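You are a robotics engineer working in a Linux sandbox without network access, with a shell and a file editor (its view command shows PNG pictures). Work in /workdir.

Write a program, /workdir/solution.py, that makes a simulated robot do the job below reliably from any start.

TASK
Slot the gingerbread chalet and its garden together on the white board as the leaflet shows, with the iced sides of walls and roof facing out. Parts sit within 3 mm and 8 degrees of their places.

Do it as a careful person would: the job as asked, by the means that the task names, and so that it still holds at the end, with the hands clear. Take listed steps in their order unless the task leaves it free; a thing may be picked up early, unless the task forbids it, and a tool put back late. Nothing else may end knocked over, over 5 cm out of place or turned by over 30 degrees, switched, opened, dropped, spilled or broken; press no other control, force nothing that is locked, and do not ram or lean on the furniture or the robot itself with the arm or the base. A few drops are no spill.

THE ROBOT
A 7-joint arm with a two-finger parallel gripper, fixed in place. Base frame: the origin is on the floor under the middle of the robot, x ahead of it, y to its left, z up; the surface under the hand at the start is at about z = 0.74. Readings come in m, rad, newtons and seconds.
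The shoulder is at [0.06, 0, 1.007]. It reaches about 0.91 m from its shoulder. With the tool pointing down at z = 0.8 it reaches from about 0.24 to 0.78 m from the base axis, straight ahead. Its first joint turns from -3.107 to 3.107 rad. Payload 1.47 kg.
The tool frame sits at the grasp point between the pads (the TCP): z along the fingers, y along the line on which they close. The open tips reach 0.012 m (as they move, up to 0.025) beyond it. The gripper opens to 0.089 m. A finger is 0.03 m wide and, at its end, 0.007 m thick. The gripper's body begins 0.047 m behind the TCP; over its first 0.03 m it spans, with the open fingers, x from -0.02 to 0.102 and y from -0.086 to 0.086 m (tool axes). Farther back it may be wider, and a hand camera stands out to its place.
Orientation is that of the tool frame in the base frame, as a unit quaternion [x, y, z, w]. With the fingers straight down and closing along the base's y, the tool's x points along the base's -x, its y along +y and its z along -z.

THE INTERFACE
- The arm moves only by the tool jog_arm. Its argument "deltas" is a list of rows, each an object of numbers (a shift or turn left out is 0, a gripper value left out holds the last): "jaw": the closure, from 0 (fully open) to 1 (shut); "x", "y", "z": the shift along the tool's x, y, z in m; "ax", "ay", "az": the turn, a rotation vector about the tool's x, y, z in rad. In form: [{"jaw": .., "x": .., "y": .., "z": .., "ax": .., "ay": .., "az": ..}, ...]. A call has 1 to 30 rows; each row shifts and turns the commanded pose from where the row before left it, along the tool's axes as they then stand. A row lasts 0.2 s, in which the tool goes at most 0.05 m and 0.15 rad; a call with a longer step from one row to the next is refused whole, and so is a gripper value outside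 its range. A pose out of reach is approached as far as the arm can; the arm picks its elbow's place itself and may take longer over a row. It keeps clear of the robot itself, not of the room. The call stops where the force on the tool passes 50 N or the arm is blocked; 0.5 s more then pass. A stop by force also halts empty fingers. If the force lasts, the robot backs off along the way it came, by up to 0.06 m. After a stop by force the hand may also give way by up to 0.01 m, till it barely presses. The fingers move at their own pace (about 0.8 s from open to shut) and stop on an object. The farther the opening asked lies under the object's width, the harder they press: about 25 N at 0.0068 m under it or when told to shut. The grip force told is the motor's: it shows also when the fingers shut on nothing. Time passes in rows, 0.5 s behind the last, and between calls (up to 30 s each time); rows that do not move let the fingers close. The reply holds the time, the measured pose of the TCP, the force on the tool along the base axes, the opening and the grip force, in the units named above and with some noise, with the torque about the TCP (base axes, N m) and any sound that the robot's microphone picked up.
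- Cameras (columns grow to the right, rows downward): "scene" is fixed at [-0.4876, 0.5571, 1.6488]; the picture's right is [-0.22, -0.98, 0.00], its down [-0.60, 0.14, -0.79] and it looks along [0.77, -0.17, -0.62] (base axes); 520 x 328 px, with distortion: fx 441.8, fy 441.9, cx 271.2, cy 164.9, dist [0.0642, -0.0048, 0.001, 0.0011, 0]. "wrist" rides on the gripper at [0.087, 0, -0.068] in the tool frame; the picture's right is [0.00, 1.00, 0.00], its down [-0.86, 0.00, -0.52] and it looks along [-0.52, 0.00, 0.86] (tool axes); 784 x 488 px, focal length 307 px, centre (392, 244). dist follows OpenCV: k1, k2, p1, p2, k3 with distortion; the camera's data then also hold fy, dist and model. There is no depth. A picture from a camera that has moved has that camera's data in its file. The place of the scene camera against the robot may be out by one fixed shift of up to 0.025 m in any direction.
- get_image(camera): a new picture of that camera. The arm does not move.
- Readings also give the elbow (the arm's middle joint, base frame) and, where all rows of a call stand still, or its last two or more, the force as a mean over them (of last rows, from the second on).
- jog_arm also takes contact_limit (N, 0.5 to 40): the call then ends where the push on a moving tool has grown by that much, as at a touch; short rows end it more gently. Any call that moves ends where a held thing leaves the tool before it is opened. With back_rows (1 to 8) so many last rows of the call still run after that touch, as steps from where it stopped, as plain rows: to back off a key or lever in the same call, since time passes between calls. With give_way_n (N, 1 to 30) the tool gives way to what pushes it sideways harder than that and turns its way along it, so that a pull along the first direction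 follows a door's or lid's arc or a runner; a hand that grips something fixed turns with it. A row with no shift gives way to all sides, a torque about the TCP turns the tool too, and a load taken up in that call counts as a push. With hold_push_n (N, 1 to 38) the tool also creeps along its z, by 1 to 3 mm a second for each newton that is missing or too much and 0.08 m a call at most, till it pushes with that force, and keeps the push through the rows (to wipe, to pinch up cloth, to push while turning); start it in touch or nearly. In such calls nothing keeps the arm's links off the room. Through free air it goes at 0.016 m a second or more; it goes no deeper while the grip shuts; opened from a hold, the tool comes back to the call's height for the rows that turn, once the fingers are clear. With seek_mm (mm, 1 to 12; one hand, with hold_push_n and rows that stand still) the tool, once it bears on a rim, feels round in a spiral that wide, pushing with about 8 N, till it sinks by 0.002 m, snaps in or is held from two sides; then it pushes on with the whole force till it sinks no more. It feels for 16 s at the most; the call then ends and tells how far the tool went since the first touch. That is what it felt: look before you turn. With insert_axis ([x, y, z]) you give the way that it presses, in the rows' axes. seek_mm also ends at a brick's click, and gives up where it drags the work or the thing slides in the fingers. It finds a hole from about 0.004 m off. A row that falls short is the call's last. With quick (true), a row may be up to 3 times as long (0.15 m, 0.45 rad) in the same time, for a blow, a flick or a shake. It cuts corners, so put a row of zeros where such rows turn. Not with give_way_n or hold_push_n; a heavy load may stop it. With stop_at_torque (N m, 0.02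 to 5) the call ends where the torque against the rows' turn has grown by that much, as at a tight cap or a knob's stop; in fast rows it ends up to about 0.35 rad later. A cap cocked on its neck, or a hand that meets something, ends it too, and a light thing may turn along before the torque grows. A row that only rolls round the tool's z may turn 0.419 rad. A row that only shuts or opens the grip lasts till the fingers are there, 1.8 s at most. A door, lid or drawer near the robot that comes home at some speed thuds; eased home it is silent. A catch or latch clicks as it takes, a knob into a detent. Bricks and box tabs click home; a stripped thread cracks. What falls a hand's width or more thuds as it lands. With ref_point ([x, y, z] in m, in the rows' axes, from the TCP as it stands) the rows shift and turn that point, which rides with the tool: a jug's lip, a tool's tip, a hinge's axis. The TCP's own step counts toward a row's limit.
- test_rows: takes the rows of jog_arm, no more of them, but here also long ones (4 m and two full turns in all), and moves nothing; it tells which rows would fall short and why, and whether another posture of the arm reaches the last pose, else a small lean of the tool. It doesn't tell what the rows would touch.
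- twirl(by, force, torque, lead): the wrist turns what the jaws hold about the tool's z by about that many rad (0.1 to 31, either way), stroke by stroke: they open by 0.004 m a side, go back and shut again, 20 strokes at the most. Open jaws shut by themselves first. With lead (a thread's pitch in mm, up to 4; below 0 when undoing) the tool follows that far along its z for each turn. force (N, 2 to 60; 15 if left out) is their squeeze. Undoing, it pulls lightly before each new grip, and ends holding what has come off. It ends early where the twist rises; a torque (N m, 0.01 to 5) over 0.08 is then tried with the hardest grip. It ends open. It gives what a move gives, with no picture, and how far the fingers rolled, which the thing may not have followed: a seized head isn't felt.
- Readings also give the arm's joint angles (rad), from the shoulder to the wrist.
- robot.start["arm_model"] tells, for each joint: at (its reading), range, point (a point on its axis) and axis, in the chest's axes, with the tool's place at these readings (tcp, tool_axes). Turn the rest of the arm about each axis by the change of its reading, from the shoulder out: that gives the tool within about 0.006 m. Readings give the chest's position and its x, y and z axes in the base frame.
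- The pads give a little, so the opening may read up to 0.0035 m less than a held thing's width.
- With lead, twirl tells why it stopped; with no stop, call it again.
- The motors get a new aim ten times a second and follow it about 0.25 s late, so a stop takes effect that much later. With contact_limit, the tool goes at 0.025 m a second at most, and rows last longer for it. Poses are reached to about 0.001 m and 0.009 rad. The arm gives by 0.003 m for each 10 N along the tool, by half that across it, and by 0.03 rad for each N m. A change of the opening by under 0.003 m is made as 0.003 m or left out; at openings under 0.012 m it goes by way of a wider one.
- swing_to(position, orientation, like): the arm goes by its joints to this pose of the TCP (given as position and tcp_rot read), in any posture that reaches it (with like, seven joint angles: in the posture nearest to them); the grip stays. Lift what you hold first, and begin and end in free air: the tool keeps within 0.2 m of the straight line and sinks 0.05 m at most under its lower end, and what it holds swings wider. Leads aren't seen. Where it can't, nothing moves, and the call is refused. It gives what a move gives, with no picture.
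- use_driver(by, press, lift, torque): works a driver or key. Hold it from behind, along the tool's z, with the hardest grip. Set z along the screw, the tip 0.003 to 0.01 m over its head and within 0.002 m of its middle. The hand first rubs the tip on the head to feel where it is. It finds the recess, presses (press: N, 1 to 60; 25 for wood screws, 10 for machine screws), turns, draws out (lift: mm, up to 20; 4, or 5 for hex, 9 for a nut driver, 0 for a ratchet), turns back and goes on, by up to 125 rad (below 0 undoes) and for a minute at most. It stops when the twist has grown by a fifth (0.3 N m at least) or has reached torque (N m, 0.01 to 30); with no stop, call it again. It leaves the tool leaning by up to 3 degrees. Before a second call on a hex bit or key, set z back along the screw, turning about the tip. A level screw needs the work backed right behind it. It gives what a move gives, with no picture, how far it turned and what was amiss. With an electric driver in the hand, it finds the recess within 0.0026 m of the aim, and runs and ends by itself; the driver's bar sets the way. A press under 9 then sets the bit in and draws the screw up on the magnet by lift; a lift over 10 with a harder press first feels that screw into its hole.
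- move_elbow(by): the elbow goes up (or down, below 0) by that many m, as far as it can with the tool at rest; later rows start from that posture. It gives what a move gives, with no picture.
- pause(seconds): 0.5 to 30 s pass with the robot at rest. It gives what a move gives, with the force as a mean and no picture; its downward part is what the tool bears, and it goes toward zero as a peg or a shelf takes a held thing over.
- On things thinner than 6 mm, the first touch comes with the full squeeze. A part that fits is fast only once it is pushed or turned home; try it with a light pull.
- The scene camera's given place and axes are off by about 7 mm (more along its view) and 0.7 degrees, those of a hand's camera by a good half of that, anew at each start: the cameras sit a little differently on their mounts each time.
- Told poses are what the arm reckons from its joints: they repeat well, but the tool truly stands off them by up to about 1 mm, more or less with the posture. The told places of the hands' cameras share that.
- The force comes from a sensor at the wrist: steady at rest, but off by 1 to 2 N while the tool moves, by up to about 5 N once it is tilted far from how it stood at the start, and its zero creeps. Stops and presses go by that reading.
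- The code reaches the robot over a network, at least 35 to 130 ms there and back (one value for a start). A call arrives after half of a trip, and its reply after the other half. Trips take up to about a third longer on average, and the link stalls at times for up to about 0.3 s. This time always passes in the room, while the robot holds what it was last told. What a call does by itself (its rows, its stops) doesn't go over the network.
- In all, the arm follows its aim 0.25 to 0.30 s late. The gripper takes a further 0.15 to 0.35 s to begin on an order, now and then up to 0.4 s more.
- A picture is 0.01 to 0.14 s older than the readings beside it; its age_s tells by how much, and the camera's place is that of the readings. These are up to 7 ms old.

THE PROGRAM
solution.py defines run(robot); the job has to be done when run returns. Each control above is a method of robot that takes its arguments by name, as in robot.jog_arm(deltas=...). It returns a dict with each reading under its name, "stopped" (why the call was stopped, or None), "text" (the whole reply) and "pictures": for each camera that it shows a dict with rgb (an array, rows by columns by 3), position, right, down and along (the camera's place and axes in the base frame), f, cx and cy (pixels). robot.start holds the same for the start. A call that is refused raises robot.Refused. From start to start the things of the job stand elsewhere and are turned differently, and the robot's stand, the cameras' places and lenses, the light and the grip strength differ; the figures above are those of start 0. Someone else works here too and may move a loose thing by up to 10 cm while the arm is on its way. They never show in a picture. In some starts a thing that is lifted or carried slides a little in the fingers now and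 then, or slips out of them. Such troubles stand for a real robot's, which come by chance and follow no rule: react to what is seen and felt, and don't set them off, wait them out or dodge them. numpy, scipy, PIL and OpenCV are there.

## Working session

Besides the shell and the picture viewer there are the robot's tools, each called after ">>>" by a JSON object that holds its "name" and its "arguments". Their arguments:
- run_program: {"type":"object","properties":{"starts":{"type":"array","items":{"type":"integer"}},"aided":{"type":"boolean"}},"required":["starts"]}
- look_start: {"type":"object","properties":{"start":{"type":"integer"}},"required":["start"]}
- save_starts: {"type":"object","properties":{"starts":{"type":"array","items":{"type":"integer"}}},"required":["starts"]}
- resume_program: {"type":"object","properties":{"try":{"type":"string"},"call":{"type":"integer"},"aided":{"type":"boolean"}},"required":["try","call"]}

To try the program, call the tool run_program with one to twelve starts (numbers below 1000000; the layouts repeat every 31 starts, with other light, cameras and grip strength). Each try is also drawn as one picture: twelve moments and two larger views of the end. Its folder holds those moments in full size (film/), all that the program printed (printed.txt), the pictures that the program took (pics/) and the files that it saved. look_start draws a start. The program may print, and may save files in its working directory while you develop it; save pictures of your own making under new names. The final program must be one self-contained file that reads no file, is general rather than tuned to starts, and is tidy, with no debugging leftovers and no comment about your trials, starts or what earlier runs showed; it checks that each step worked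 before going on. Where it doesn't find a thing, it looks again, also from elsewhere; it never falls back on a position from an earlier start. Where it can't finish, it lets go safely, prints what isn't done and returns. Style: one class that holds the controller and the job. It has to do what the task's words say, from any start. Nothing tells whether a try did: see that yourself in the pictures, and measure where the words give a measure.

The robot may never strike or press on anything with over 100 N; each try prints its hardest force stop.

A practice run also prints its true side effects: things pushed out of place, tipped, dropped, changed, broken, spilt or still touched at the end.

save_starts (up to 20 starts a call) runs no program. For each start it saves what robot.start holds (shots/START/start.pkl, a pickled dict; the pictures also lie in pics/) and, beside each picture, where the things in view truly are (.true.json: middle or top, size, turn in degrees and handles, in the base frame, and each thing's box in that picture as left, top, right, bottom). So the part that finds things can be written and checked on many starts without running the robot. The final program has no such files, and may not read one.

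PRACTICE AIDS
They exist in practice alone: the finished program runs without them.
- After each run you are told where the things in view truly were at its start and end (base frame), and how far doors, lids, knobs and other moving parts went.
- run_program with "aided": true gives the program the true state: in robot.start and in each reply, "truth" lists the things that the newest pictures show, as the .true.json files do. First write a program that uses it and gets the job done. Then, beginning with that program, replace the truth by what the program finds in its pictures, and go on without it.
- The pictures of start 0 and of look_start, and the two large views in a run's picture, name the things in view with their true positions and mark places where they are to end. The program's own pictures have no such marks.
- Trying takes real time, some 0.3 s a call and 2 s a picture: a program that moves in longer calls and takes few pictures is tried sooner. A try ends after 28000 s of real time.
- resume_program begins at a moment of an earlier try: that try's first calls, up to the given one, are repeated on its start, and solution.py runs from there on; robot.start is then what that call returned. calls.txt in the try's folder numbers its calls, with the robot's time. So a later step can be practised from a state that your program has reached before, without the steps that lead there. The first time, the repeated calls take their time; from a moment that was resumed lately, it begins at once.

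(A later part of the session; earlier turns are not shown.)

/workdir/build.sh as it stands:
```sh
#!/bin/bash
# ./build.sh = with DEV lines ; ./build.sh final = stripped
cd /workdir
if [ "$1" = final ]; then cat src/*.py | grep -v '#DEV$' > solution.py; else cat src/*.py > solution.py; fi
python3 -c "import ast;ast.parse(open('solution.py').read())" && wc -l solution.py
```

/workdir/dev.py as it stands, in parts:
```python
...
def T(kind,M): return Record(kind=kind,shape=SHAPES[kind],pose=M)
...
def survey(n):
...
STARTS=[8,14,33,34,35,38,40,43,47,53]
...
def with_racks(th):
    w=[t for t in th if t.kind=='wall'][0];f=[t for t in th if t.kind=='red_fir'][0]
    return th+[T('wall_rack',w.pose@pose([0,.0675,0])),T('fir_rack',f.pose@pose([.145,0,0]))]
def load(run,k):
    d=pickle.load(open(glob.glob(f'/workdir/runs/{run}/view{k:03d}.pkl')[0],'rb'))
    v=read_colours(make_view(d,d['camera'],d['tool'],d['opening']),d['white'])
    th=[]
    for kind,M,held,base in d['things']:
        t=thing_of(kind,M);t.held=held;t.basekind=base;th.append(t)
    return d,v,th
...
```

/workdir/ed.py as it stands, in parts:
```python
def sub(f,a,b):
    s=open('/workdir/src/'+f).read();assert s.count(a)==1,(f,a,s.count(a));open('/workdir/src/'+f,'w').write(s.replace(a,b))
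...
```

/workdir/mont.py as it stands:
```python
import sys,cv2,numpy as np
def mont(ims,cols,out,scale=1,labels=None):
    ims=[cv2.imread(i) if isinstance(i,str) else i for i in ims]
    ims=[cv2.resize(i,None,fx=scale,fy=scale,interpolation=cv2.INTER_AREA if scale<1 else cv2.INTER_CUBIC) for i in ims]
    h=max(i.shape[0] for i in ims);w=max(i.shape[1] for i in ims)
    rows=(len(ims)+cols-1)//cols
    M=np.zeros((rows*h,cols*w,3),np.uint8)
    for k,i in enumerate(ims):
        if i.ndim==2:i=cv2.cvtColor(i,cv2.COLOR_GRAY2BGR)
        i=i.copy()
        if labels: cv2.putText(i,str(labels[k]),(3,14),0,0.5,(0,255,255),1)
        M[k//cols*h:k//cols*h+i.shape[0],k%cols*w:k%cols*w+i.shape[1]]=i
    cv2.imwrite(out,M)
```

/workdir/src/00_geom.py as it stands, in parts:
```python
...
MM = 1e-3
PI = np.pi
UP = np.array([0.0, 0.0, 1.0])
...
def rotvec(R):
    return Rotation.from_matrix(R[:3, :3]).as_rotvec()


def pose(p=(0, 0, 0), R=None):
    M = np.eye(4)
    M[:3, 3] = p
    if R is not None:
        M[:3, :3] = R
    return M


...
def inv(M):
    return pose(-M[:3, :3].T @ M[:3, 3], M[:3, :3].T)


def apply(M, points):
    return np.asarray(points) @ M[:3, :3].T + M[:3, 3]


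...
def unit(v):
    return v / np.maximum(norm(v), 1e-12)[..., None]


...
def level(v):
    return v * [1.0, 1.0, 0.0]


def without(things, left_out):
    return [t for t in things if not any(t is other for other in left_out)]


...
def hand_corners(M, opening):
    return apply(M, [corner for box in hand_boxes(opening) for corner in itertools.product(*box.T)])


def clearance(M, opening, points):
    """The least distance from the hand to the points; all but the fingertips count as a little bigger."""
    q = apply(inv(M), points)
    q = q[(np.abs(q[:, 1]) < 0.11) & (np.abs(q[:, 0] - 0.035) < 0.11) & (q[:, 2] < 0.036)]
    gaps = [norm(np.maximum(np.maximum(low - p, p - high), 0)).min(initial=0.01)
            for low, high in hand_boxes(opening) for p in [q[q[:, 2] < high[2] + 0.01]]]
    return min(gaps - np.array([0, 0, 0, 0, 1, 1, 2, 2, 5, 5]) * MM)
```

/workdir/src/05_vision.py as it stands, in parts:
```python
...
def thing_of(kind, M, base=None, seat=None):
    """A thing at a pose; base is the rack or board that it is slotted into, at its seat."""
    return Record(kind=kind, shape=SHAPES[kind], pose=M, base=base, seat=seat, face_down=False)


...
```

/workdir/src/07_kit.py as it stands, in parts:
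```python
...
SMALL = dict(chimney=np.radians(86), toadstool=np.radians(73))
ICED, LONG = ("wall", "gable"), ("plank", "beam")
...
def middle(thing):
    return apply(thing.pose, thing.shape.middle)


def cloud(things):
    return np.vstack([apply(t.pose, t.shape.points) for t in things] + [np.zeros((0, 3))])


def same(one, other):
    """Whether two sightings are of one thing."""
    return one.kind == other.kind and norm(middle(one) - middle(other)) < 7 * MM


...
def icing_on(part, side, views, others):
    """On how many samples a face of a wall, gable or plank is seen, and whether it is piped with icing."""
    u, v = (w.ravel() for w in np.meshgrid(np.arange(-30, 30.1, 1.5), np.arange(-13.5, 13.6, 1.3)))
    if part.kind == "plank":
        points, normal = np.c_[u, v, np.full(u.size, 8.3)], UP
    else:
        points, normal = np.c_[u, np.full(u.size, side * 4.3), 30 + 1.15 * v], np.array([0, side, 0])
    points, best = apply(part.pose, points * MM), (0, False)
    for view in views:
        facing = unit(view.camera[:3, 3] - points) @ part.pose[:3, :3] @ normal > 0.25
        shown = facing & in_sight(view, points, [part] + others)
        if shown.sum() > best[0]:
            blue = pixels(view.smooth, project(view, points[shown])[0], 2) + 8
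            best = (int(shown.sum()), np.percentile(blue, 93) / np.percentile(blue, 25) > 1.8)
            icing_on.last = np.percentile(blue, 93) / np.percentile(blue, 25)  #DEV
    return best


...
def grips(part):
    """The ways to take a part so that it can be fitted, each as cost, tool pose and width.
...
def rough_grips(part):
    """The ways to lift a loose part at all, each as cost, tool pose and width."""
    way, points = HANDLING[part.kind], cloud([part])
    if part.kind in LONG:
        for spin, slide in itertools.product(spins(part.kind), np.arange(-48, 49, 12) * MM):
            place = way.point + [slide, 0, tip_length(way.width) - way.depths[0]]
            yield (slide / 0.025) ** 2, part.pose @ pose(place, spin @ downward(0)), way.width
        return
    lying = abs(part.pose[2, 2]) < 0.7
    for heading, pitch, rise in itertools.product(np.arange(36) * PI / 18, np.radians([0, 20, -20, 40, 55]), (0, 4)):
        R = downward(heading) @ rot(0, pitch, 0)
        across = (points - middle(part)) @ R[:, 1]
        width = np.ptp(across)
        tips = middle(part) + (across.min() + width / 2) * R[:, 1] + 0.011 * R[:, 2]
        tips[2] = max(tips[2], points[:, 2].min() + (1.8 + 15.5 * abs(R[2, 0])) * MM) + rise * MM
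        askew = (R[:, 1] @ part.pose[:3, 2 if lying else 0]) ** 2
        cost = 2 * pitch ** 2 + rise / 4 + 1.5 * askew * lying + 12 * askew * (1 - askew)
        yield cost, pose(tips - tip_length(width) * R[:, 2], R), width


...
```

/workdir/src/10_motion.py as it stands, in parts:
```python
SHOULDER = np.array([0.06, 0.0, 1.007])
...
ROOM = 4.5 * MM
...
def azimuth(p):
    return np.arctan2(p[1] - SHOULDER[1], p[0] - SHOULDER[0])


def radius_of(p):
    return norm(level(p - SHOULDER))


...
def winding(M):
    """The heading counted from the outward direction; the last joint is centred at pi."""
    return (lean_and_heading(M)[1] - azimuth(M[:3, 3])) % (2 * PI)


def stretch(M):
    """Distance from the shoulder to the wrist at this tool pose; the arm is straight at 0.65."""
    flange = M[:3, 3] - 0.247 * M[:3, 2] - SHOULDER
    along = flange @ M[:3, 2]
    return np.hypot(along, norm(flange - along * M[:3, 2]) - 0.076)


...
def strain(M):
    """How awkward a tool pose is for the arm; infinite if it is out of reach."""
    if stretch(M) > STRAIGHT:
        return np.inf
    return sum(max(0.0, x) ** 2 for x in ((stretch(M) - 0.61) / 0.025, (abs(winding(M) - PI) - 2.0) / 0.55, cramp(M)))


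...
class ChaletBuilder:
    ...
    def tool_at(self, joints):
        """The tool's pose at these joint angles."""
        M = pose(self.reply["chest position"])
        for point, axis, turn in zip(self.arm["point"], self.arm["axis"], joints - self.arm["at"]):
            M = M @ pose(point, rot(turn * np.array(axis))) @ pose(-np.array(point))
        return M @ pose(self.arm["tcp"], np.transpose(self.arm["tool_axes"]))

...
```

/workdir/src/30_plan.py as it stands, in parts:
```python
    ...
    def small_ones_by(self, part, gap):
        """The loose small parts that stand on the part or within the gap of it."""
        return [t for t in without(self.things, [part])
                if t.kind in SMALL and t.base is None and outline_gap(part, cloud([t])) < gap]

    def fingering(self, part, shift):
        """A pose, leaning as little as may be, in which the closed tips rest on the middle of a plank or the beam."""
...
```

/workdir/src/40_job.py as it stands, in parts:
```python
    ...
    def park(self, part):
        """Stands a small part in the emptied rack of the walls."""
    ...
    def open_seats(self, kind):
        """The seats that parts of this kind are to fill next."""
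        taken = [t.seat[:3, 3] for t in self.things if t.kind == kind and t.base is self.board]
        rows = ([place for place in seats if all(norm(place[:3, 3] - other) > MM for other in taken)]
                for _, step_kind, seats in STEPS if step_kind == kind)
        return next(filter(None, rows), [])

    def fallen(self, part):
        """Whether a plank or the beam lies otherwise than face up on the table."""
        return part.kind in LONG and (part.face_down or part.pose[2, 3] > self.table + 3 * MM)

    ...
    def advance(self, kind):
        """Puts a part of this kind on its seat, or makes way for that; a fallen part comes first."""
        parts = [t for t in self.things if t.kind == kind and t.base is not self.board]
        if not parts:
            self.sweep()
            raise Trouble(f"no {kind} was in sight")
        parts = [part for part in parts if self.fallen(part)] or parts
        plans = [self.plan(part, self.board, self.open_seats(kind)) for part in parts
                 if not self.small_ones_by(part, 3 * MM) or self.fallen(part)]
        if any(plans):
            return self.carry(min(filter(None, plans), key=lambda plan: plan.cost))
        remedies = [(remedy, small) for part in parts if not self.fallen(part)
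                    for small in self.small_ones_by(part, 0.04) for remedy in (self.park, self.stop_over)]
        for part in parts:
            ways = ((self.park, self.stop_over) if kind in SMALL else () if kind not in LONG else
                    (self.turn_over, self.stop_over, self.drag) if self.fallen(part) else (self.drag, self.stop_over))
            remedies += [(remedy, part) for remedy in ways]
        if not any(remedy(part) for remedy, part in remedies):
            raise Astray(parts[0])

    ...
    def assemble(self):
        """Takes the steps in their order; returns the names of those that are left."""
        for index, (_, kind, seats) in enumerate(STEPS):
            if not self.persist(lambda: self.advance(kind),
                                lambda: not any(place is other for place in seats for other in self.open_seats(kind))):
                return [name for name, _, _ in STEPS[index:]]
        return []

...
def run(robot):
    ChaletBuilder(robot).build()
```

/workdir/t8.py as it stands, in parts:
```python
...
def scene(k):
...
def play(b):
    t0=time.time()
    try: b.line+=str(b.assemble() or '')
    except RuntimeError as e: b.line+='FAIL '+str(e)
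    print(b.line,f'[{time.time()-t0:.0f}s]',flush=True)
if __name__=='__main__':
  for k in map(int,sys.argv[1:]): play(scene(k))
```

```bash
cd /workdir && python3 - <<'E'
s=open('t8.py').read()
s=s.replace("    try: b.line+=str(b.assemble() or '')\n","    try:\n        r=b.assemble();b.line+=str(r or '')\n")
open('t8.py','w').write(s)
E
(python3 t8.py $(seq 0 2 30) > /tmp/a.txt 2>&1 &) ; timeout 550 python3 t8.py $(seq 1 2 29) > /tmp/b.txt 2>&1; sleep 5; cat /tmp/a.txt /tmp/b.txt | sort -n
```

```text
0: .......pl 3.7/p10 be 3.9/p20 ch 0.0 ./p10...to 3.8/p10  [7s]
1: .......PARK:to 0.0 ..ch 0.0 ....to 2.8/p10  [7s]
2: ...../p20..pl 4.6/p20 DRAG:be 120/l30 .ch 0.0 ....to 0.8/p10  [5s]
3: .......STOP:ch 0.0+0.0/w21 ..ch 3.8/p56 ./p10...to 8.3/p20  [3s]
4: .......PARK:to 0.0 ..ch 6.6/p36 ./p10...to 3.1/p10  [8s]
5: .......pl 5.7/p10 .ch 0.0 ....to 4.0/p10  [5s]
6: .......PARK:to 0.1 ..ch 1.9/p10 ./p20...to 1.8/p10  [6s]
7: ...../p20..PARK:to 0.0 pl 4.9/p20 /p20.STOP:ch 1.0+1.6/w21 ch 3.8/p56 ./p10...to 0.8/p10  [6s]
8: .......PARK:ch 0.0 ./p10.ch 0.0 ....to 5.8/p53  [1s]
9: .......PARK:to 5.9/p23 ..FAIL the chimney is not where it was [3s]
10: .......PARK:to 0.0 ..ch 1.0 ....to 3.9/p10  [8s]
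11: .........ch 0.0 ....to 3.8/p10  [4s]
12: ......pl 3.8 PARK:to 0.0 ..ch 1.9/p10 ....to 0.8/p10  [3s]
13: ........PARK:to 0.0 .ch 0.0 ....to 3.1/p10  [8s]
14: .........ch 0.1 ....to 2.8/p10  [6s]
15: ...../p10..PARK:to 0.0 pl 3.9/p10 .ch 0.1 ./p10...to 0.8/p10  [4s]
16: .....pl 3.9/p20 .PARK:ch 1.3/p10 pl 6.1/p20 .ch 0.0 ./p10...to 0.8/p10  [3s]
17: .......PARK:to 0.0 ..ch 0.0 ./p20../p10.to 2.4/p10  [7s]
18: .........ch 0.1 ....to 2.7/p10  [4s]
19: .........ch 0.1 ....to 1.8/p10  [6s]
20: .......PARK:ch 0.0 ..ch 0.0 ....to 3.5/p10  [6s]
21: ........DRAG:be 60/l15 .ch 0.0 ....to 5.1/p10  [10s]
22: .......PARK:ch 4.8/p56 ..ch 0.0 ....to 3.5/p10  [7s]
23: ......../p20.ch 2.5/p20 ./p20../p10.to 4.1/p10  [3s]
24: .......pl 4.1/p10 .ch 0.0 ./p20../p10.to 4.3/p10  [2s]
25: .........FAIL the chimney is not where it was [1s]
26: ...../p20..PARK:ch 0.0 pl 4.1/p10 .ch 0.0 ....to 0.8/p10  [4s]
27: .......PARK:ch 0.0 ..ch 0.0 ....to 4.2/p10  [7s]
28: .......PARK:ch 0.0 ..ch 0.0 ....to 2.6/p10  [6s]
29: .........ch 0.1 ....to 2.8/p10  [4s]
```

```bash
cd /workdir && cat /tmp/a.txt | tail -1; cat > t16.py <<'E'
exec(open('/workdir/t8.py').read().split("if __name__")[0])
def top(b,name,extra=()):
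    im=np.full((900,900,3),255,np.uint8)
    def px(p): return np.c_[450-p[:,1]*500, 600-p[:,0]*500].astype(np.int32)
    for r in (.3,.5,.72): cv2.circle(im,(450,570),int(r*500),(200,200,200),1)
    for t in sorted(b.things,key=lambda t:middle(t)[2]):
        h=cv2.convexHull(px(cloud([t])));cv2.polylines(im,[h],True,(0,0,200) if t.kind in SMALL else (60,60,60),1)
        c=px(middle(t)[None])[0]
        if t.base is None: cv2.putText(im,t.kind[:2],tuple(map(int,c)),0,.35,(200,0,0))
    for M in b.vacant: cv2.circle(im,tuple(map(int,px(M[None,:3,3])[0])),4,(0,160,0),-1)
    cv2.putText(im,str(name),(10,130),0,1,(0,0,0))
    return im[100:750]
if __name__=='__main__':
    ims=[]
    for k in map(int,sys.argv[1:]):
        b=scene(k);ims.append(top(b,k))
    mont(ims,2,'v/a.png',1)
E
python3 t16.py 9 25 3 7
```

```text
30: .......DRAG:pl 60/l30 pl 4.0/p10 /p20.ch 0.3 ./p20../p10.to 3.3/p10  [7s]
```

View /workdir/v/a.png

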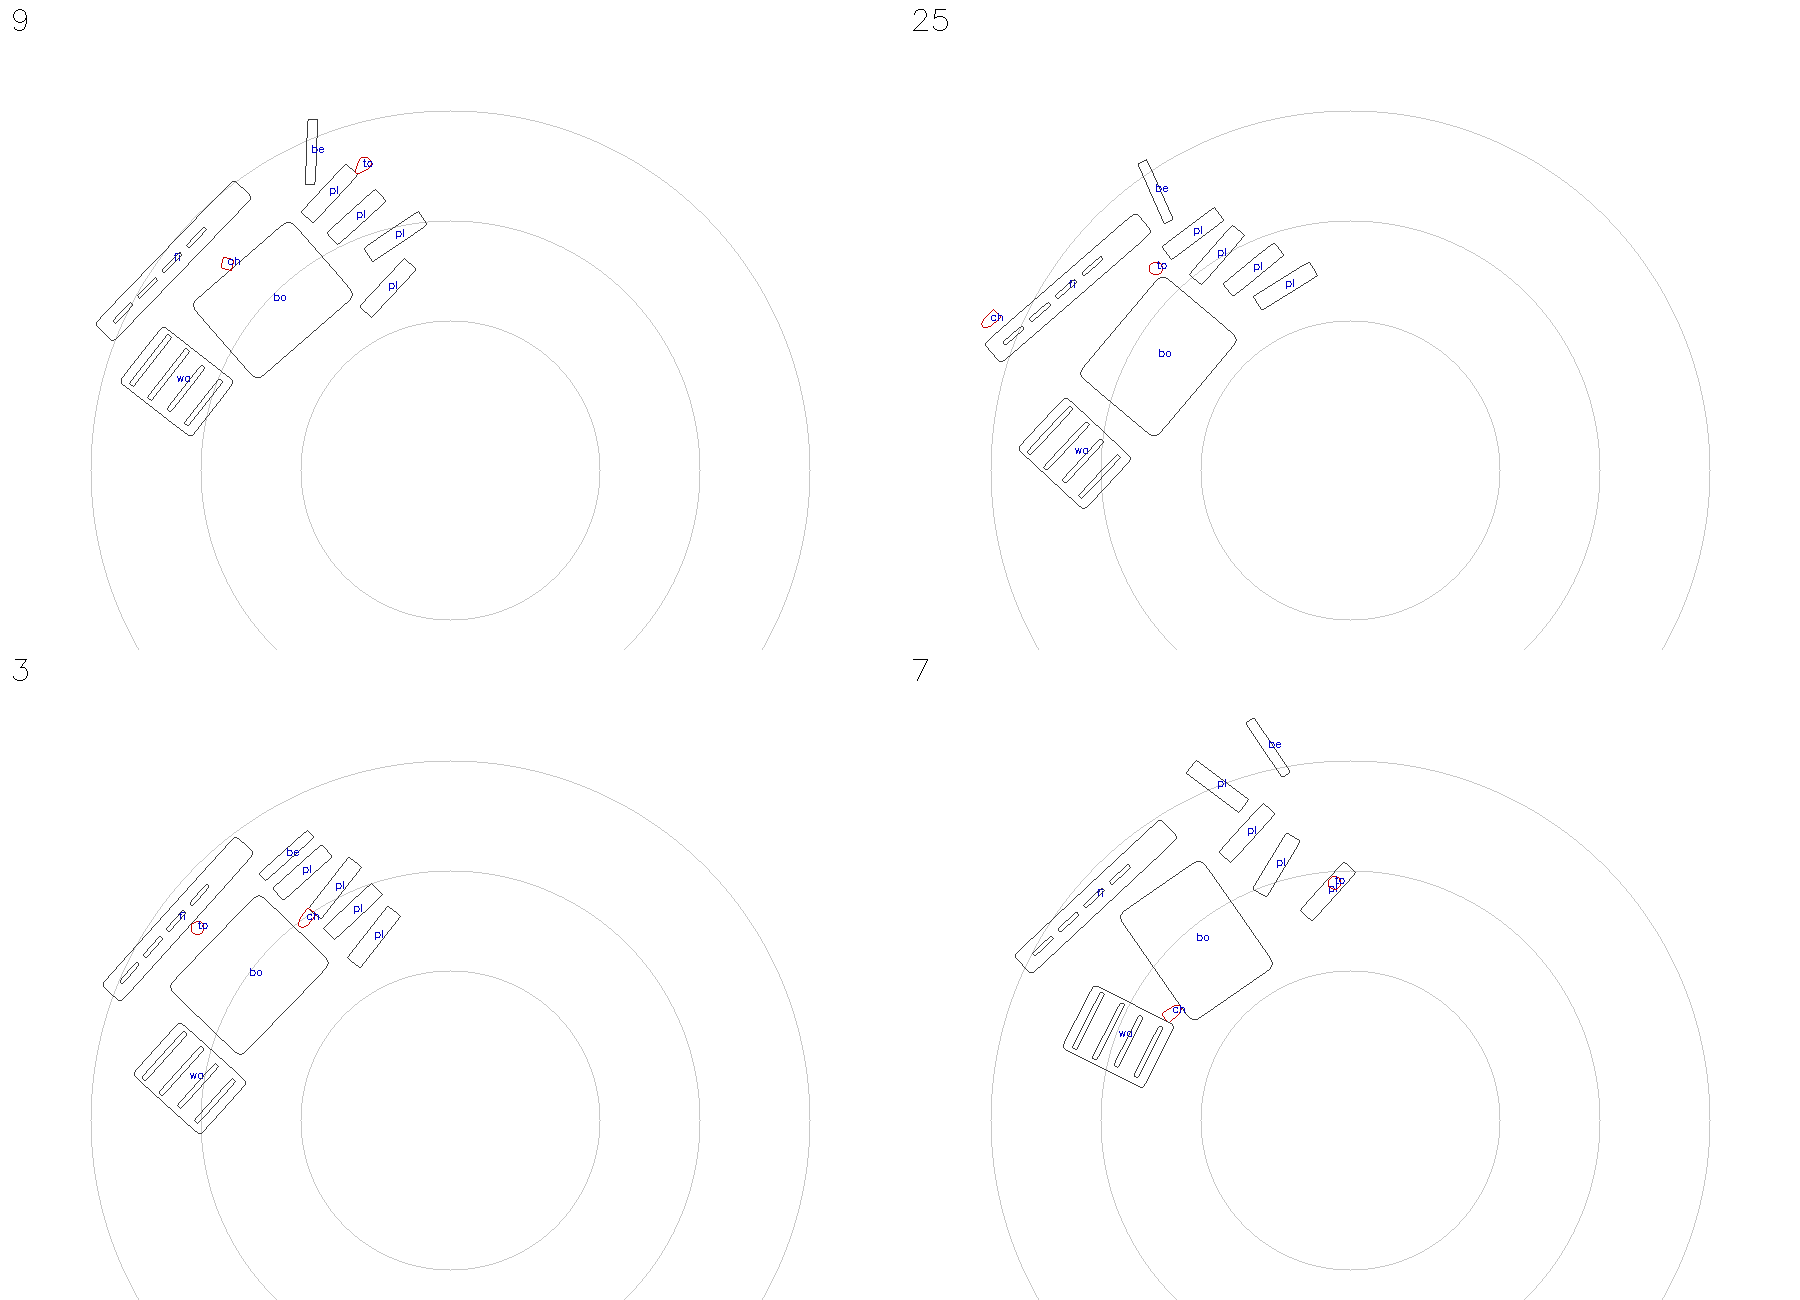

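```bash
cd /workdir && cat > t17.py <<'E'
exec(open('/workdir/t16.py').read().split("if __name__=='__main__':\n    ims")[0])
for k in (9,25):
    b=scene(k);play(b)
    ch=[t for t in b.things if t.kind=='chimney'][0]
    print(inv(b.board.pose)@np.r_[middle(ch),1], radius_of(middle(ch)),ch.pose[:3,:3])
    around=cloud(b.things)
    for name,opts in (('grips',list(grips(ch))),('rough',list(rough_grips(ch)))):
        ok=[(c,M,w) for c,M,w in opts if strain(M)<np.inf]
        print(name,len(opts),len(ok))
        rows=[]
        for c,M,w in ok:
            g=clearance(M,w+2*ROOM,around);low=hand_corners(M,w+2*ROOM)[:,2]-b.table
            g2=clearance(M,w+2*MM*2,around)
            rows.append((g*1000,g2*1000,c,strain(M),np.degrees(np.arccos(-M[2,2])),np.degrees(winding(M)),w*1000,low.min()*1000))
        print(np.array(sorted(rows,reverse=True)[:8]))
E
python3 t17.py
```

```text
9: .......PARK:to 5.9/p23 ..FAIL the chimney is not where it was [3s]
[-0.02  0.11  0.    1.  ] 0.606439609524312 [[-0.22  0.97  0.  ]
 [-0.97 -0.22 -0.  ]
 [-0.    0.    1.  ]]
grips 184 156
[[ -0.48  -0.48   1.56   1.58  20.    29.15  21.    22.71]
 [ -2.    -2.     1.86   1.27  20.    29.85  21.    27.71]
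 [ -2.52  -2.52   0.62   0.     0.   209.42  21.    27.73]
 [ -3.12  -2.8    3.56   1.41  40.   300.85  21.    22.66]
 [ -3.28  -2.97   4.18   1.04  40.   300.35  21.    27.66]
 [ -3.28  -2.97   4.18   1.    40.   120.35  21.    27.39]
 [ -3.39  -3.39   1.24   1.34  20.    29.54  21.    22.71]
 [ -4.1   -4.1    3.56   1.37  40.   120.85  21.    22.39]]
rough 360 310
[[ -4.01  -3.97   3.77   0.     0.   172.79  28.71  12.74]
 [ -5.    -5.     5.83  51.48  55.   162.46  28.97   6.69]
 [ -5.    -5.     5.83   1.14  55.    71.75  28.97   6.69]
 [ -5.    -5.     5.83   0.    55.   253.86  28.97   6.69]
 [ -5.    -5.     5.62  58.24  55.   172.65  28.71   6.68]
 [ -5.    -5.     5.62   0.    55.    81.7   28.71   6.68]
 [ -5.    -5.     5.62   0.    55.   263.89  28.71   6.68]
 [ -5.    -5.     5.35   0.    55.   243.79  28.36   6.66]]
25: .........FAIL the chimney is not where it was [1s]
[ 0.16 -0.31 -0.01  1.  ] 0.7799999999999999 [[ 0.05  0.73  0.68]
 [-0.05  0.68 -0.73]
 [-1.    0.    0.07]]
grips 34 0
[]
rough 360 86
[[ -0.23  -0.23   2.95   0.31  20.   162.56  39.35   6.83]
 [ -1.1   -1.1    3.59   0.18  20.   172.66  40.38   6.89]
 [ -1.15  -1.15   2.82   0.62  20.   152.49  38.62   6.79]
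 [ -1.59  -1.59   1.95   0.32  20.   162.56  39.35   2.83]
 [ -2.46  -2.46   2.59   0.19  20.   172.66  40.38   2.89]
 [ -2.51  -2.51   1.82   0.63  20.   152.49  38.62   2.79]
 [ -3.5   -3.5    4.42   0.17  20.   182.76  40.18   6.88]
 [ -4.87  -4.87   3.42   0.18  20.   182.76  40.18   2.88]]
```

```bash
cd /workdir && cat ed.py && python3 - <<'E'
exec(open('ed.py').read())
sub('07_kit.py','''    for heading, pitch, rise in itertools.product(np.arange(36) * PI / 18, np.radians([0, 20, -20, 40, 55]), (0, 4)):
''','''    pitches = np.radians([0, 15, -15, 25, 40, 55])
    for heading, pitch, (rise, slide) in itertools.product(np.arange(36) * PI / 18, pitches,
                                                           ((0, 0), (4, 0), (2, -7), (2, 7))):
''')
sub('07_kit.py','''(across.min() + width / 2) * R[:, 1] + 0.011 * R[:, 2]
''','''(across.min() + width / 2) * R[:, 1] + 0.011 * R[:, 2] + slide * MM * R[:, 0]
''')
sub('07_kit.py',"cost = 2 * pitch ** 2 + rise / 4 + 1.5","cost = 2 * pitch ** 2 + rise / 4 + abs(slide) / 7 + 1.5")
E
python3 t17.py
```

```text
def sub(f,a,b):
    s=open('/workdir/src/'+f).read();assert s.count(a)==1,(f,a,s.count(a));open('/workdir/src/'+f,'w').write(s.replace(a,b))
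def cut(f,a,b,new):
    s=open('/workdir/src/'+f).read();assert s.count(a)==1,(f,a,s.count(a));i=s.index(a);j=s.index(b,i) if b else len(s);open('/workdir/src/'+f,'w').write(s[:i]+new+s[j:])
9: .......PARK:to 5.9/p23 ..FAIL the chimney is not where it was [5s]
[-0.02  0.11  0.    1.  ] 0.606439609524312 [[-0.22  0.97  0.  ]
 [-0.97 -0.22 -0.  ]
 [-0.    0.    1.  ]]
grips 184 156
[[ -0.48  -0.48   1.56   1.58  20.    29.15  21.    22.71]
 [ -2.    -2.     1.86   1.27  20.    29.85  21.    27.71]
 [ -2.52  -2.52   0.62   0.     0.   209.42  21.    27.73]
 [ -3.12  -2.8    3.56   1.41  40.   300.85  21.    22.66]
 [ -3.28  -2.97   4.18   1.04  40.   300.35  21.    27.66]
 [ -3.28  -2.97   4.18   1.    40.   120.35  21.    27.39]
 [ -3.39  -3.39   1.24   1.34  20.    29.54  21.    22.71]
 [ -4.1   -4.1    3.56   1.37  40.   120.85  21.    22.39]]
rough 864 752
[[ -4.01  -3.97   3.77   0.     0.   172.79  28.71  12.74]
 [ -4.73  -4.73   4.27   0.     0.   172.88  28.71  10.74]
 [ -5.    -4.69   3.46   0.     0.   182.76  27.57  10.66]
 [ -5.    -5.     6.33  52.55  55.   162.35  28.97   4.69]
 [ -5.    -5.     6.33  50.51  55.   162.58  28.97   8.16]
 [ -5.    -5.     6.33   1.37  55.    71.39  28.97   4.69]
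 [ -5.    -5.     6.33   0.94  55.    72.11  28.97   8.16]
 [ -5.    -5.     6.33   0.    55.   254.22  28.97   4.69]]
25: .........STOP:ch 4.6+0.2/w39/p15 ch 4.4/p56 ./p20...to 0.8/p10  [3s]
[-0.    0.03  0.11  1.  ] 0.420568198446256 [[-0.77 -0.64  0.  ]
 [ 0.64 -0.77  0.  ]
 [ 0.    0.    1.  ]]
grips 184 184
[[  4.75   2.25   7.5    0.    60.   261.96  21.   130.14]
 [  4.75   2.25   7.5    0.    60.   258.27  21.    91.34]
 [  4.75   2.25   7.5    0.    60.    81.96  21.    91.34]
 [  4.75   2.25   7.5    0.    60.    78.27  21.   130.14]
 [  4.75   2.25   7.2    0.    60.    80.79  21.    86.34]
 [  4.75   2.25   7.2    0.    60.    79.42  21.   125.14]
 [  4.75   2.25   5.72   0.    50.    81.52  21.   110.34]
 [  4.75   2.25   5.72   0.    50.    78.7   21.   130.18]]
rough 864 864
[[  4.5    2.     4.58  60.73  55.   190.29  26.28 110.61]
 [  4.5    2.     3.71  14.46  40.   190.19  26.28 110.1 ]
 [  4.5    2.     4.58   1.31  55.   330.62  26.28 110.61]
 [  4.5    2.     3.71   1.29  40.   330.36  26.28 110.1 ]
 [  4.5    2.     4.58  31.52  55.   149.57  26.28 110.61]
 [  4.5    2.     2.83   4.29  40.     0.1   23.75 109.96]
 [  4.5    2.     1.99   4.29  15.     0.1   23.75 111.11]
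 [  4.5    2.     1.35   4.29   0.     0.1   23.75 114.95]]
```

```bash
cd /workdir && python3 - <<'E'
exec(open('ed.py').read())
sub('40_job.py','''        parts = [part for part in parts if self.fallen(part)] or parts
''','''        if kind == "plank" and any(self.park(small) for place in self.open_seats(kind)
                                   for small in self.small_ones_by(thing_of(kind, self.board.pose @ place), 0.035)):
            return
        parts = [part for part in parts if self.fallen(part)] or parts
''')
E
python3 t8.py 9 3 25; cat drops.py | head -40; cat t15.py
```

```text
9: ....PARK:ch 0.6 ...PARK:to 5.9/p23 ..ch 0.0 ./p20../p10.to 3.2/p10  [8s]
3: .......STOP:ch 0.0+0.0/w21 ..ch 3.8/p56 ./p10...to 8.3/p20  [3s]
25: .........STOP:ch 4.6+0.2/w39/p15 ch 4.4/p56 ./p20...to 0.8/p10  [3s]
exec(open('/workdir/dev.py').read())
import re
def cases():
    out=[]
    for s in (0,1,5,11,14):
        run=f'027_start{s}'
        for l in open(f'runs/{run}/log.txt'):
            w=l.split()
            if w[1]=='DROP': kind,phase=w[2],w[3];tool=np.array(re.search(r'\[(.*?)\]',l).group(1).split(),float)
            if w[1]=='SEEN': out.append(Record(run=run,kind=kind,phase=phase,tool=tool,ks=list(range(int(w[2])-3,int(w[2])+1))))
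    return out
def new_truth(c):
    d0=load(c.run,c.ks[0]-1)[0];old=[]
    for k in range(1,c.ks[0]):
        old+=[t['centre'] for t in pickle.load(open(f'runs/{c.run}/view{k:03d}.pkl','rb'))['truth'] if KIND.get(t['name'])==c.kind]
    for k in c.ks:
        for t in load(c.run,k)[0]['truth']:
            if KIND.get(t['name'])==c.kind and norm(np.array(old)-t['centre']).min()>0.0015: return t
if __name__=='__main__':
    ims=[];C=cases()
    for i,c in enumerate(C):
        t=new_truth(c);c.truth=t
        print(i,c.run[4:],c.kind,c.phase,c.ks[0],t and (t['centre'],t['tilt'],t['yaw']))
        p=np.array(t['centre']) if t else np.r_[c.tool[:2],.78]
        d,v,th=load(c.run,c.ks[1]);uv=project(v,p)[0]
        ims.append(cv2.resize(cv2.getRectSubPix(np.clip(v.rgb[...,::-1]*1.4,0,255).astype(np.uint8),(200,170),tuple(map(float,uv))),None,fx=1.1,fy=1.1))
    pickle.dump([vars(c) for c in C],open('cases.pkl','wb'))
    mont(ims,7,'/workdir/v/a.png',1,labels=list(range(len(C))))
exec(open('/workdir/dev.py').read())
C=[Record(**c) for c in pickle.load(open('cases.pkl','rb'))]
def setup(i):
    c=C[i];L=[load(c.run,k) for k in c.ks];return c,[l[1] for l in L],L[0][2]
if __name__=='__main__':
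 for run in sys.argv[1:]:
  known=[]
  for i in [i for i,c in enumerate(C) if c.run=='027_start'+run]:
    c,V,th=setup(i);t0=time.time();ce=np.r_[c.tool[:2],th[0].pose[2,3]-.0165]
    s,T_=detect_loose(c.kind,V,ce,.14,th+known);t1=time.time()
    e=norm(middle(T_[0])-c.truth['centre'])*1000 if T_ else -1
    if s>1: known+=T_;pickle.dump((T_[0].kind,T_[0].pose),open(f'/tmp/P{i}.pkl','wb'))
    s2=detect_loose(c.kind,V,ce,.14,th+known)[0] if s>1 else 0
    print(i,c.kind[:2],c.truth['tilt'],f'{t1-t0:.0f}s s{s:.2f} e{e:.0f} tilt{np.degrees(np.arccos(min(1,T_[0].pose[2,2]))) if T_ else 0:.0f} next{s2:.2f}',end=' | ',flush=True)
```

```bash
cd /workdir && grep -n "def fingering" -A22 src_ctx5/30_plan.py; grep -n "def drag" -A32 src_ctx5/40_job.py; cat > t18.py <<'E'
exec(open('/workdir/t8.py').read().split("if __name__")[0])
import re
for k in (0,7):
    S=pickle.load(open(f'shots/{k}/start.pkl','rb'));b=scene(k);b.arm=S['arm_model'];b.reply=S
    M=b.tool_at(np.array(S['joint angles']));print(M[:3,3]-S['position'],rotvec(M[:3,:3].T@Rotation.from_quat(S['tcp_rot']).as_matrix()))
    q=np.array([azimuth(M[:3,3]), -0.2, 0.0, 1.96, 0.0, 1.39, 0.0]);M=b.tool_at(q);print(M,winding(M),radius_of(M[:3,3]))
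for k in (2,21,30):
    b=scene(k)
    for p in b.things:
        if p.kind in LONG and radius_of(middle(p))>.7:
            M=b.fingering(p,np.zeros(3));print(k,p.kind,radius_of(middle(p)),None if M is None else (M[:3,0]@p.pose[:3,0],M[:3,2]@unit(level(middle(p)-SHOULDER)),np.degrees(winding(M)),stretch(M)))
E
python3 t18.py; ls /tmp/P*.pkl | wc -l
```

```text
79:    def fingering(self, part, shift):
80-        """A pose, leaning outward as little as may be, in which the closed tips rest on the middle of the part."""
81-        top = np.r_[middle(part)[:2], cloud([part])[:, 2].max()]
82-        points, options = cloud(without(self.things, [part])), []
83-        for turn, lean in itertools.product(np.arange(4) * PI / 2, np.radians(np.arange(10, 50, 5))):
84-            R = part.pose[:3, :3] @ downward(turn)
85-            R = rot(lean * np.cross(-UP, R[:, 1] * np.sign(R[:, 1] @ level(top - SHOULDER)))) @ R
86-            tips = hand_corners(pose(R=R), 0.0)[:16]
87-            M = pose(top - tips[np.argsort(tips[:, 2])[:2]].mean(0), R)
88-            cost = lean + turn % PI + strain(shifted(M, UP * 0.02))
89-            if cost < np.inf:
90-                options.append((cost + sum(self.crowding(shifted(M, share * shift), 0.0, points, UP, 2 * MM)
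91-                                           for share in (0, 0.5, 1)), M))
92-        cost, M = min(options, key=lambda option: option[0], default=(np.inf, None))
93-        return M if cost < np.inf else None
94-
95-    def better_place(self, part, seats):
96-        """A shift over the free table after which the part can be taken to one of the seats, or None."""
97-        start, points = part.pose, cloud(without(self.things, [part]))
98-        inward, best = unit(level(SHOULDER - middle(part))), (np.inf, None)
99-        least = min(outline_gap(part, points), 0.008)
100-        for angle in (0, 0.4, -0.4, 0.8, -0.8, 1.3, -1.3, 2.0, -2.0, PI):
101-            for distance in np.arange(0.01, 0.125, 0.01):
154:    def drag(self, part, shift):
155-        """Slides a plank or the beam over the table with the closed fingertips on its top."""
156-        self.set_jaw(0.0)
157-        for _ in range(2):
158-            touch = self.fingering(part, shift)
159-            if touch is None:
160-                raise Trouble(f"the {part.kind} is out of reach")
161-            self.travel(touch)
162-            if not self.track(part, [self.look()]):
163-                raise Astray(part)
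164-        self.descend(shifted(touch, UP * 5 * MM))
165-        for _ in range(int(np.ceil(norm(shift) / 0.02))):
166-            if not self.move(shifted(self.aim, UP * 2 * MM)):
167-                break
168-            self.creep(shifted(self.aim, UP * (touch[2, 3] - 4 * MM - self.aim[2, 3])), -UP, 2.5, False)
169-            step = shift / np.ceil(norm(shift) / 0.02)
170-            self.move(shifted(self.aim, step), step=0.005)
171-            part.pose = shifted(part.pose, step)
172-        self.move(within_reach(shifted(self.aim, UP * 0.05)), step=0.02)
173-        self.relocate(part)
174-
175-    # ------------------------------------------------------------------ the job
176-
177-    def seated(self, place):
178-        """The part that sits at this seat of the board, if any."""
179-        return next((t for t in self.things if t.base is self.board and norm(t.seat[:3, 3] - place[:3, 3]) < MM
180-                     and t.kind == next(kind for _, kind, seats in STEPS if any(place is s for s in seats))), None)
181-
182-    def carry(self, plan):
183-        """Takes a part to its seat; it stays in the hand if the base has to be found again."""
184-        self.log('PLAN', plan.part.kind, plan.cost, plan.short * 1000, untwist(plan.grip), plan.base.kind)  #DEV
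185-        self.pick(plan.part, plan.grip)
186-        if plan.part.kind in ("plank", "beam"):
[ 0. -0.  0.] [ 0.  0. -0.]
[[ 0.98  0.21 -0.01  0.47]
 [ 0.21 -0.98 -0.    0.09]
 [-0.01 -0.   -1.    1.07]
 [ 0.    0.    0.    1.  ]] 3.1412381262790197 0.4179715495407979
[-0. -0. -0.] [ 0. -0. -0.]
[[ 1.    0.02 -0.01  0.48]
 [ 0.02 -1.   -0.    0.01]
 [-0.01 -0.   -1.    1.07]
 [ 0.    0.    0.    1.  ]] 3.1414473779153678 0.4180318795280379
2 plank 0.7154725711024846 (np.float64(-0.9999999999999999), np.float64(0.0016283876678909565), np.float64(179.21610644934964), np.float64(0.6402960133159036))
2 beam 0.8105825065963366 (np.float64(-1.0), np.float64(0.4977448812135321), np.float64(275.483667394589), np.float64(0.6181990806018982))
21 beam 0.7475025083569954 (np.float64(-0.9999999999999999), np.float64(0.25004056369983), np.float64(284.94893895402566), np.float64(0.6131806623151014))
30 plank 0.778270518521677 (np.float64(-1.0), np.float64(0.40942784680746674), np.float64(125.28067281588223), np.float64(0.6078203539756942))
30 beam 0.7439711015893024 (np.float64(1.0), np.float64(0.25119969012098736), np.float64(132.81357432142755), np.float64(0.6095744134768388))
25
```

```bash
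cd /workdir && cat > t19.py <<'E'
exec(open('/workdir/t16.py').read().split("if __name__=='__main__':\n    ims")[0])
import os
C=[Record(**c) for c in pickle.load(open('cases.pkl','rb'))]
def case(i):
    c=C[i];L=[load(c.run,k) for k in c.ks];V=[l[1] for l in L];th=L[0][2]
    kind,M=pickle.load(open(f'/tmp/P{i}.pkl','rb'));p=thing_of(kind,M)
    roots={t.kind:t for t in th if t.kind in('board','wall_rack','fir_rack')}
    for t in th:
        if t.basekind: t.base=roots[t.basekind];t.seat=inv(t.base.pose)@t.pose
    b=dry(th+[p],f'{i} {kind[:2]} t{c.truth["tilt"]}');b.board=roots['board'];b.table=b.board.pose[2,3]-.0165
    s0=scene(int(c.run[9:]));b.vacant=[t.pose for t in s0.things if t.kind in LONG and not any(same(t,u) for u in th)]
    if kind=='plank':
        n,iced=icing_on(p,1,V,th);p.face_down=not iced;b.line+=f'n{n} r{icing_on.last:.1f} '
    return b,p
if __name__=='__main__':
  for i in map(int,sys.argv[1:]):
    if not os.path.exists(f'/tmp/P{i}.pkl'): continue
    b,p=case(i);t0=time.time()
    loc=apply(inv(b.board.pose),middle(p))*1000;b.line+=f'{np.round(loc)} '
    if p.kind=='toadstool' or p.kind=='chimney':
        pass
    try:
        for _ in range(5):
            if p.base is b.board: break
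            others=[t for t in b.things if t.kind==p.kind and t is not p and t.base is not b.board]
            b.advance(p.kind)
    except Trouble as e: b.line+='FAIL '+str(e)
    print(b.line,f'[{time.time()-t0:.0f}s]',flush=True)
E
(python3 t19.py $(seq 0 2 26) > /tmp/a.txt 2>&1 &) ; timeout 570 python3 t19.py $(seq 1 2 25) > /tmp/b.txt 2>&1; sleep 20; cat /tmp/a.txt /tmp/b.txt | sort -n
```

```text
0 pl t29: n861 r4.7 [40. 25. 80.] pl 7.0/p37/slant  [0s]
1 pl t0: n861 r4.5 [90. 84.  2.] STOP:pl 4.7+0.0/w31/p4 . [3s]
2 be t0: [106.  69.  14.] STOP:be 4.0+0.0/w18 . [0s]
4 to t73: [ 13. -85.   9.] STOP:to 1.7+0.0/w25/p25 to 2.9/p63  [3s]
5 pl t30: n861 r4.2 [40. 26. 80.] pl 4.9/p31/slant  [0s]
6 pl t180: n861 r1.1 [116.  21.   3.] DRAG:pl 80/l10 TURN 1.4+0.0 z0.74 . [4s]
7 be t21: [ 2. 25. 94.] /p20/slant. [0s]
8 ch t86: [56. 26. 19.] FAIL the chimney is not where it was [1s]
9 to t73: [  53. -121.   -7.] to 16.2/p3  [0s]
10 pl t145: n861 r1.2 [81. 24. 41.] TURN 1.3+1.0 z0.76 . [0s]
11 pl t146: n861 r5.4 [155.  24.  -5.] STOP:pl 2.1+1.5/w31/p4 . [0s]
12 pl t147: n861 r1.2 [159. -32.   1.] TURN 2.0+0.0 z0.74 . [0s]
13 pl t168: n861 r5.2 [144.  79.  10.] /p12. [0s]
14 ch t86: [-21.  29.  10.] FAIL the chimney is not where it was [2s]
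15 to t0: [ 36. -72.  12.] to 1.8/p10  [0s]
16 pl t29: n861 r4.5 [40. 25. 80.] DRAG:pl 60/l10 pl 4.5/p33/slant  [1s]
17 pl t30: n861 r5.0 [-42.  25.  80.] pl 7.3/p38/slant  [0s]
18 be t180: [113.  84.   5.] /p10. [0s]
20 to t73: [ 16. -70.   9.] to 11.3/p43  [0s]
21 pl t180: n861 r1.5 [88. 27.  3.] DRAG:pl 120/l10 TURN 3.1+0.0 z0.74 ... [5s]
22 pl t180: n861 r1.4 [-78.  24.   3.] DRAG:pl 80/l15 TURN 1.3+0.4 z0.74 .. [5s]
23 pl t180: n861 r1.7 [99. 72. 12.] TURN 11.5+0.0 z0.74 . [0s]
24 pl t52: n861 r4.8 [38. 25. 78.] DRAG:pl 20/l10 /p55/slant. [1s]
25 ch t86: [ 18. -37.   9.] FAIL the chimney is not where it was [2s]
26 to t0: [ 36. -71.  11.] to 1.4/p10  [0s]
```

```bash
cd /workdir && cat > t20.py <<'E'
exec(open('/workdir/dev.py').read())
for n in STARTS:
    d,th,V=survey(n);th=with_racks(th)
    print(n,[(icing_on(p,s,V,without(th,[p]))[0],round(float(icing_on.last),1)) for p in th if p.kind in ICED for s in (-1,1)])
E
python3 t20.py
```

```text
Traceback (most recent call last):
  File "/workdir/t20.py", line 4, in <module>
    print(n,[(icing_on(p,s,V,without(th,[p]))[0],round(float(icing_on.last),1)) for p in th if p.kind in ICED for s in (-1,1)])
                                                             ^^^^^^^^^^^^^
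AttributeError: 'function' object has no attribute 'last'
```

```bash
cd /workdir && sed -i 's/^for n in STARTS:/icing_on.last=0\nfor n in STARTS:/' t20.py && python3 t20.py
```

```text
8 [(0, 0.0), (861, 1.3), (0, 1.3), (861, 1.3), (0, 1.3), (861, 1.4), (0, 1.4), (0, 1.4)]
14 [(0, 1.4), (861, 1.3), (0, 1.3), (462, 1.3), (0, 1.3), (861, 1.2), (0, 1.2), (0, 1.2)]
33 [(0, 1.2), (861, 1.2), (861, 3.1), (0, 3.1), (0, 3.1), (0, 3.1), (861, 4.1), (0, 4.1)]
34 [(0, 4.1), (861, 1.3), (861, 4.3), (861, 1.3), (0, 1.3), (851, 1.4), (861, 6.8), (0, 6.8)]
35 [(0, 6.8), (861, 1.3), (861, 4.5), (0, 4.5), (365, 8.8), (0, 8.8), (828, 6.7), (0, 6.7)]
38 [(0, 6.7), (659, 1.3), (0, 1.3), (0, 1.3), (0, 1.3), (0, 1.3), (860, 4.2), (0, 4.2)]
40 [(0, 4.2), (861, 1.2), (861, 7.3), (0, 7.3), (861, 7.3), (0, 7.3), (758, 8.0), (0, 8.0)]
43 [(0, 8.0), (861, 1.4), (0, 1.4), (15, 1.2), (0, 1.2), (861, 1.4), (834, 4.0), (0, 4.0)]
47 [(0, 4.0), (0, 4.0), (0, 4.0), (0, 4.0), (0, 4.0), (0, 4.0), (861, 2.2), (0, 2.2)]
53 [(0, 2.2), (861, 1.3), (295, 1.4), (861, 1.3), (0, 1.3), (861, 1.3), (861, 3.1), (685, 1.3)]
```

```bash
cd /workdir && python3 - <<'E'
exec(open('ed.py').read())
sub('07_kit.py','''            best = (int(shown.sum()), np.percentile(blue, 93) / np.percentile(blue, 25) > 1.8)
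''','''            best = (int(shown.sum()), np.percentile(blue, 93) > contrast * np.percentile(blue, 25))
''')
sub('07_kit.py','''        points, normal = np.c_[u, v, np.full(u.size, 8.3)], UP
''','''        points, normal, contrast = np.c_[u, v, np.full(u.size, 8.3)], UP, 2.5
''')
sub('07_kit.py','''        points, normal = np.c_[u, np.full(u.size, side * 4.3), 30 + 1.15 * v], np.array([0, side, 0])
''','''        points, normal, contrast = np.c_[u, np.full(u.size, side * 4.3), 30 + 1.15 * v], np.array([0, side, 0]), 1.8
''')
E
./build.sh && python3 -c "import solution"
```

```text
1928 solution.py
```

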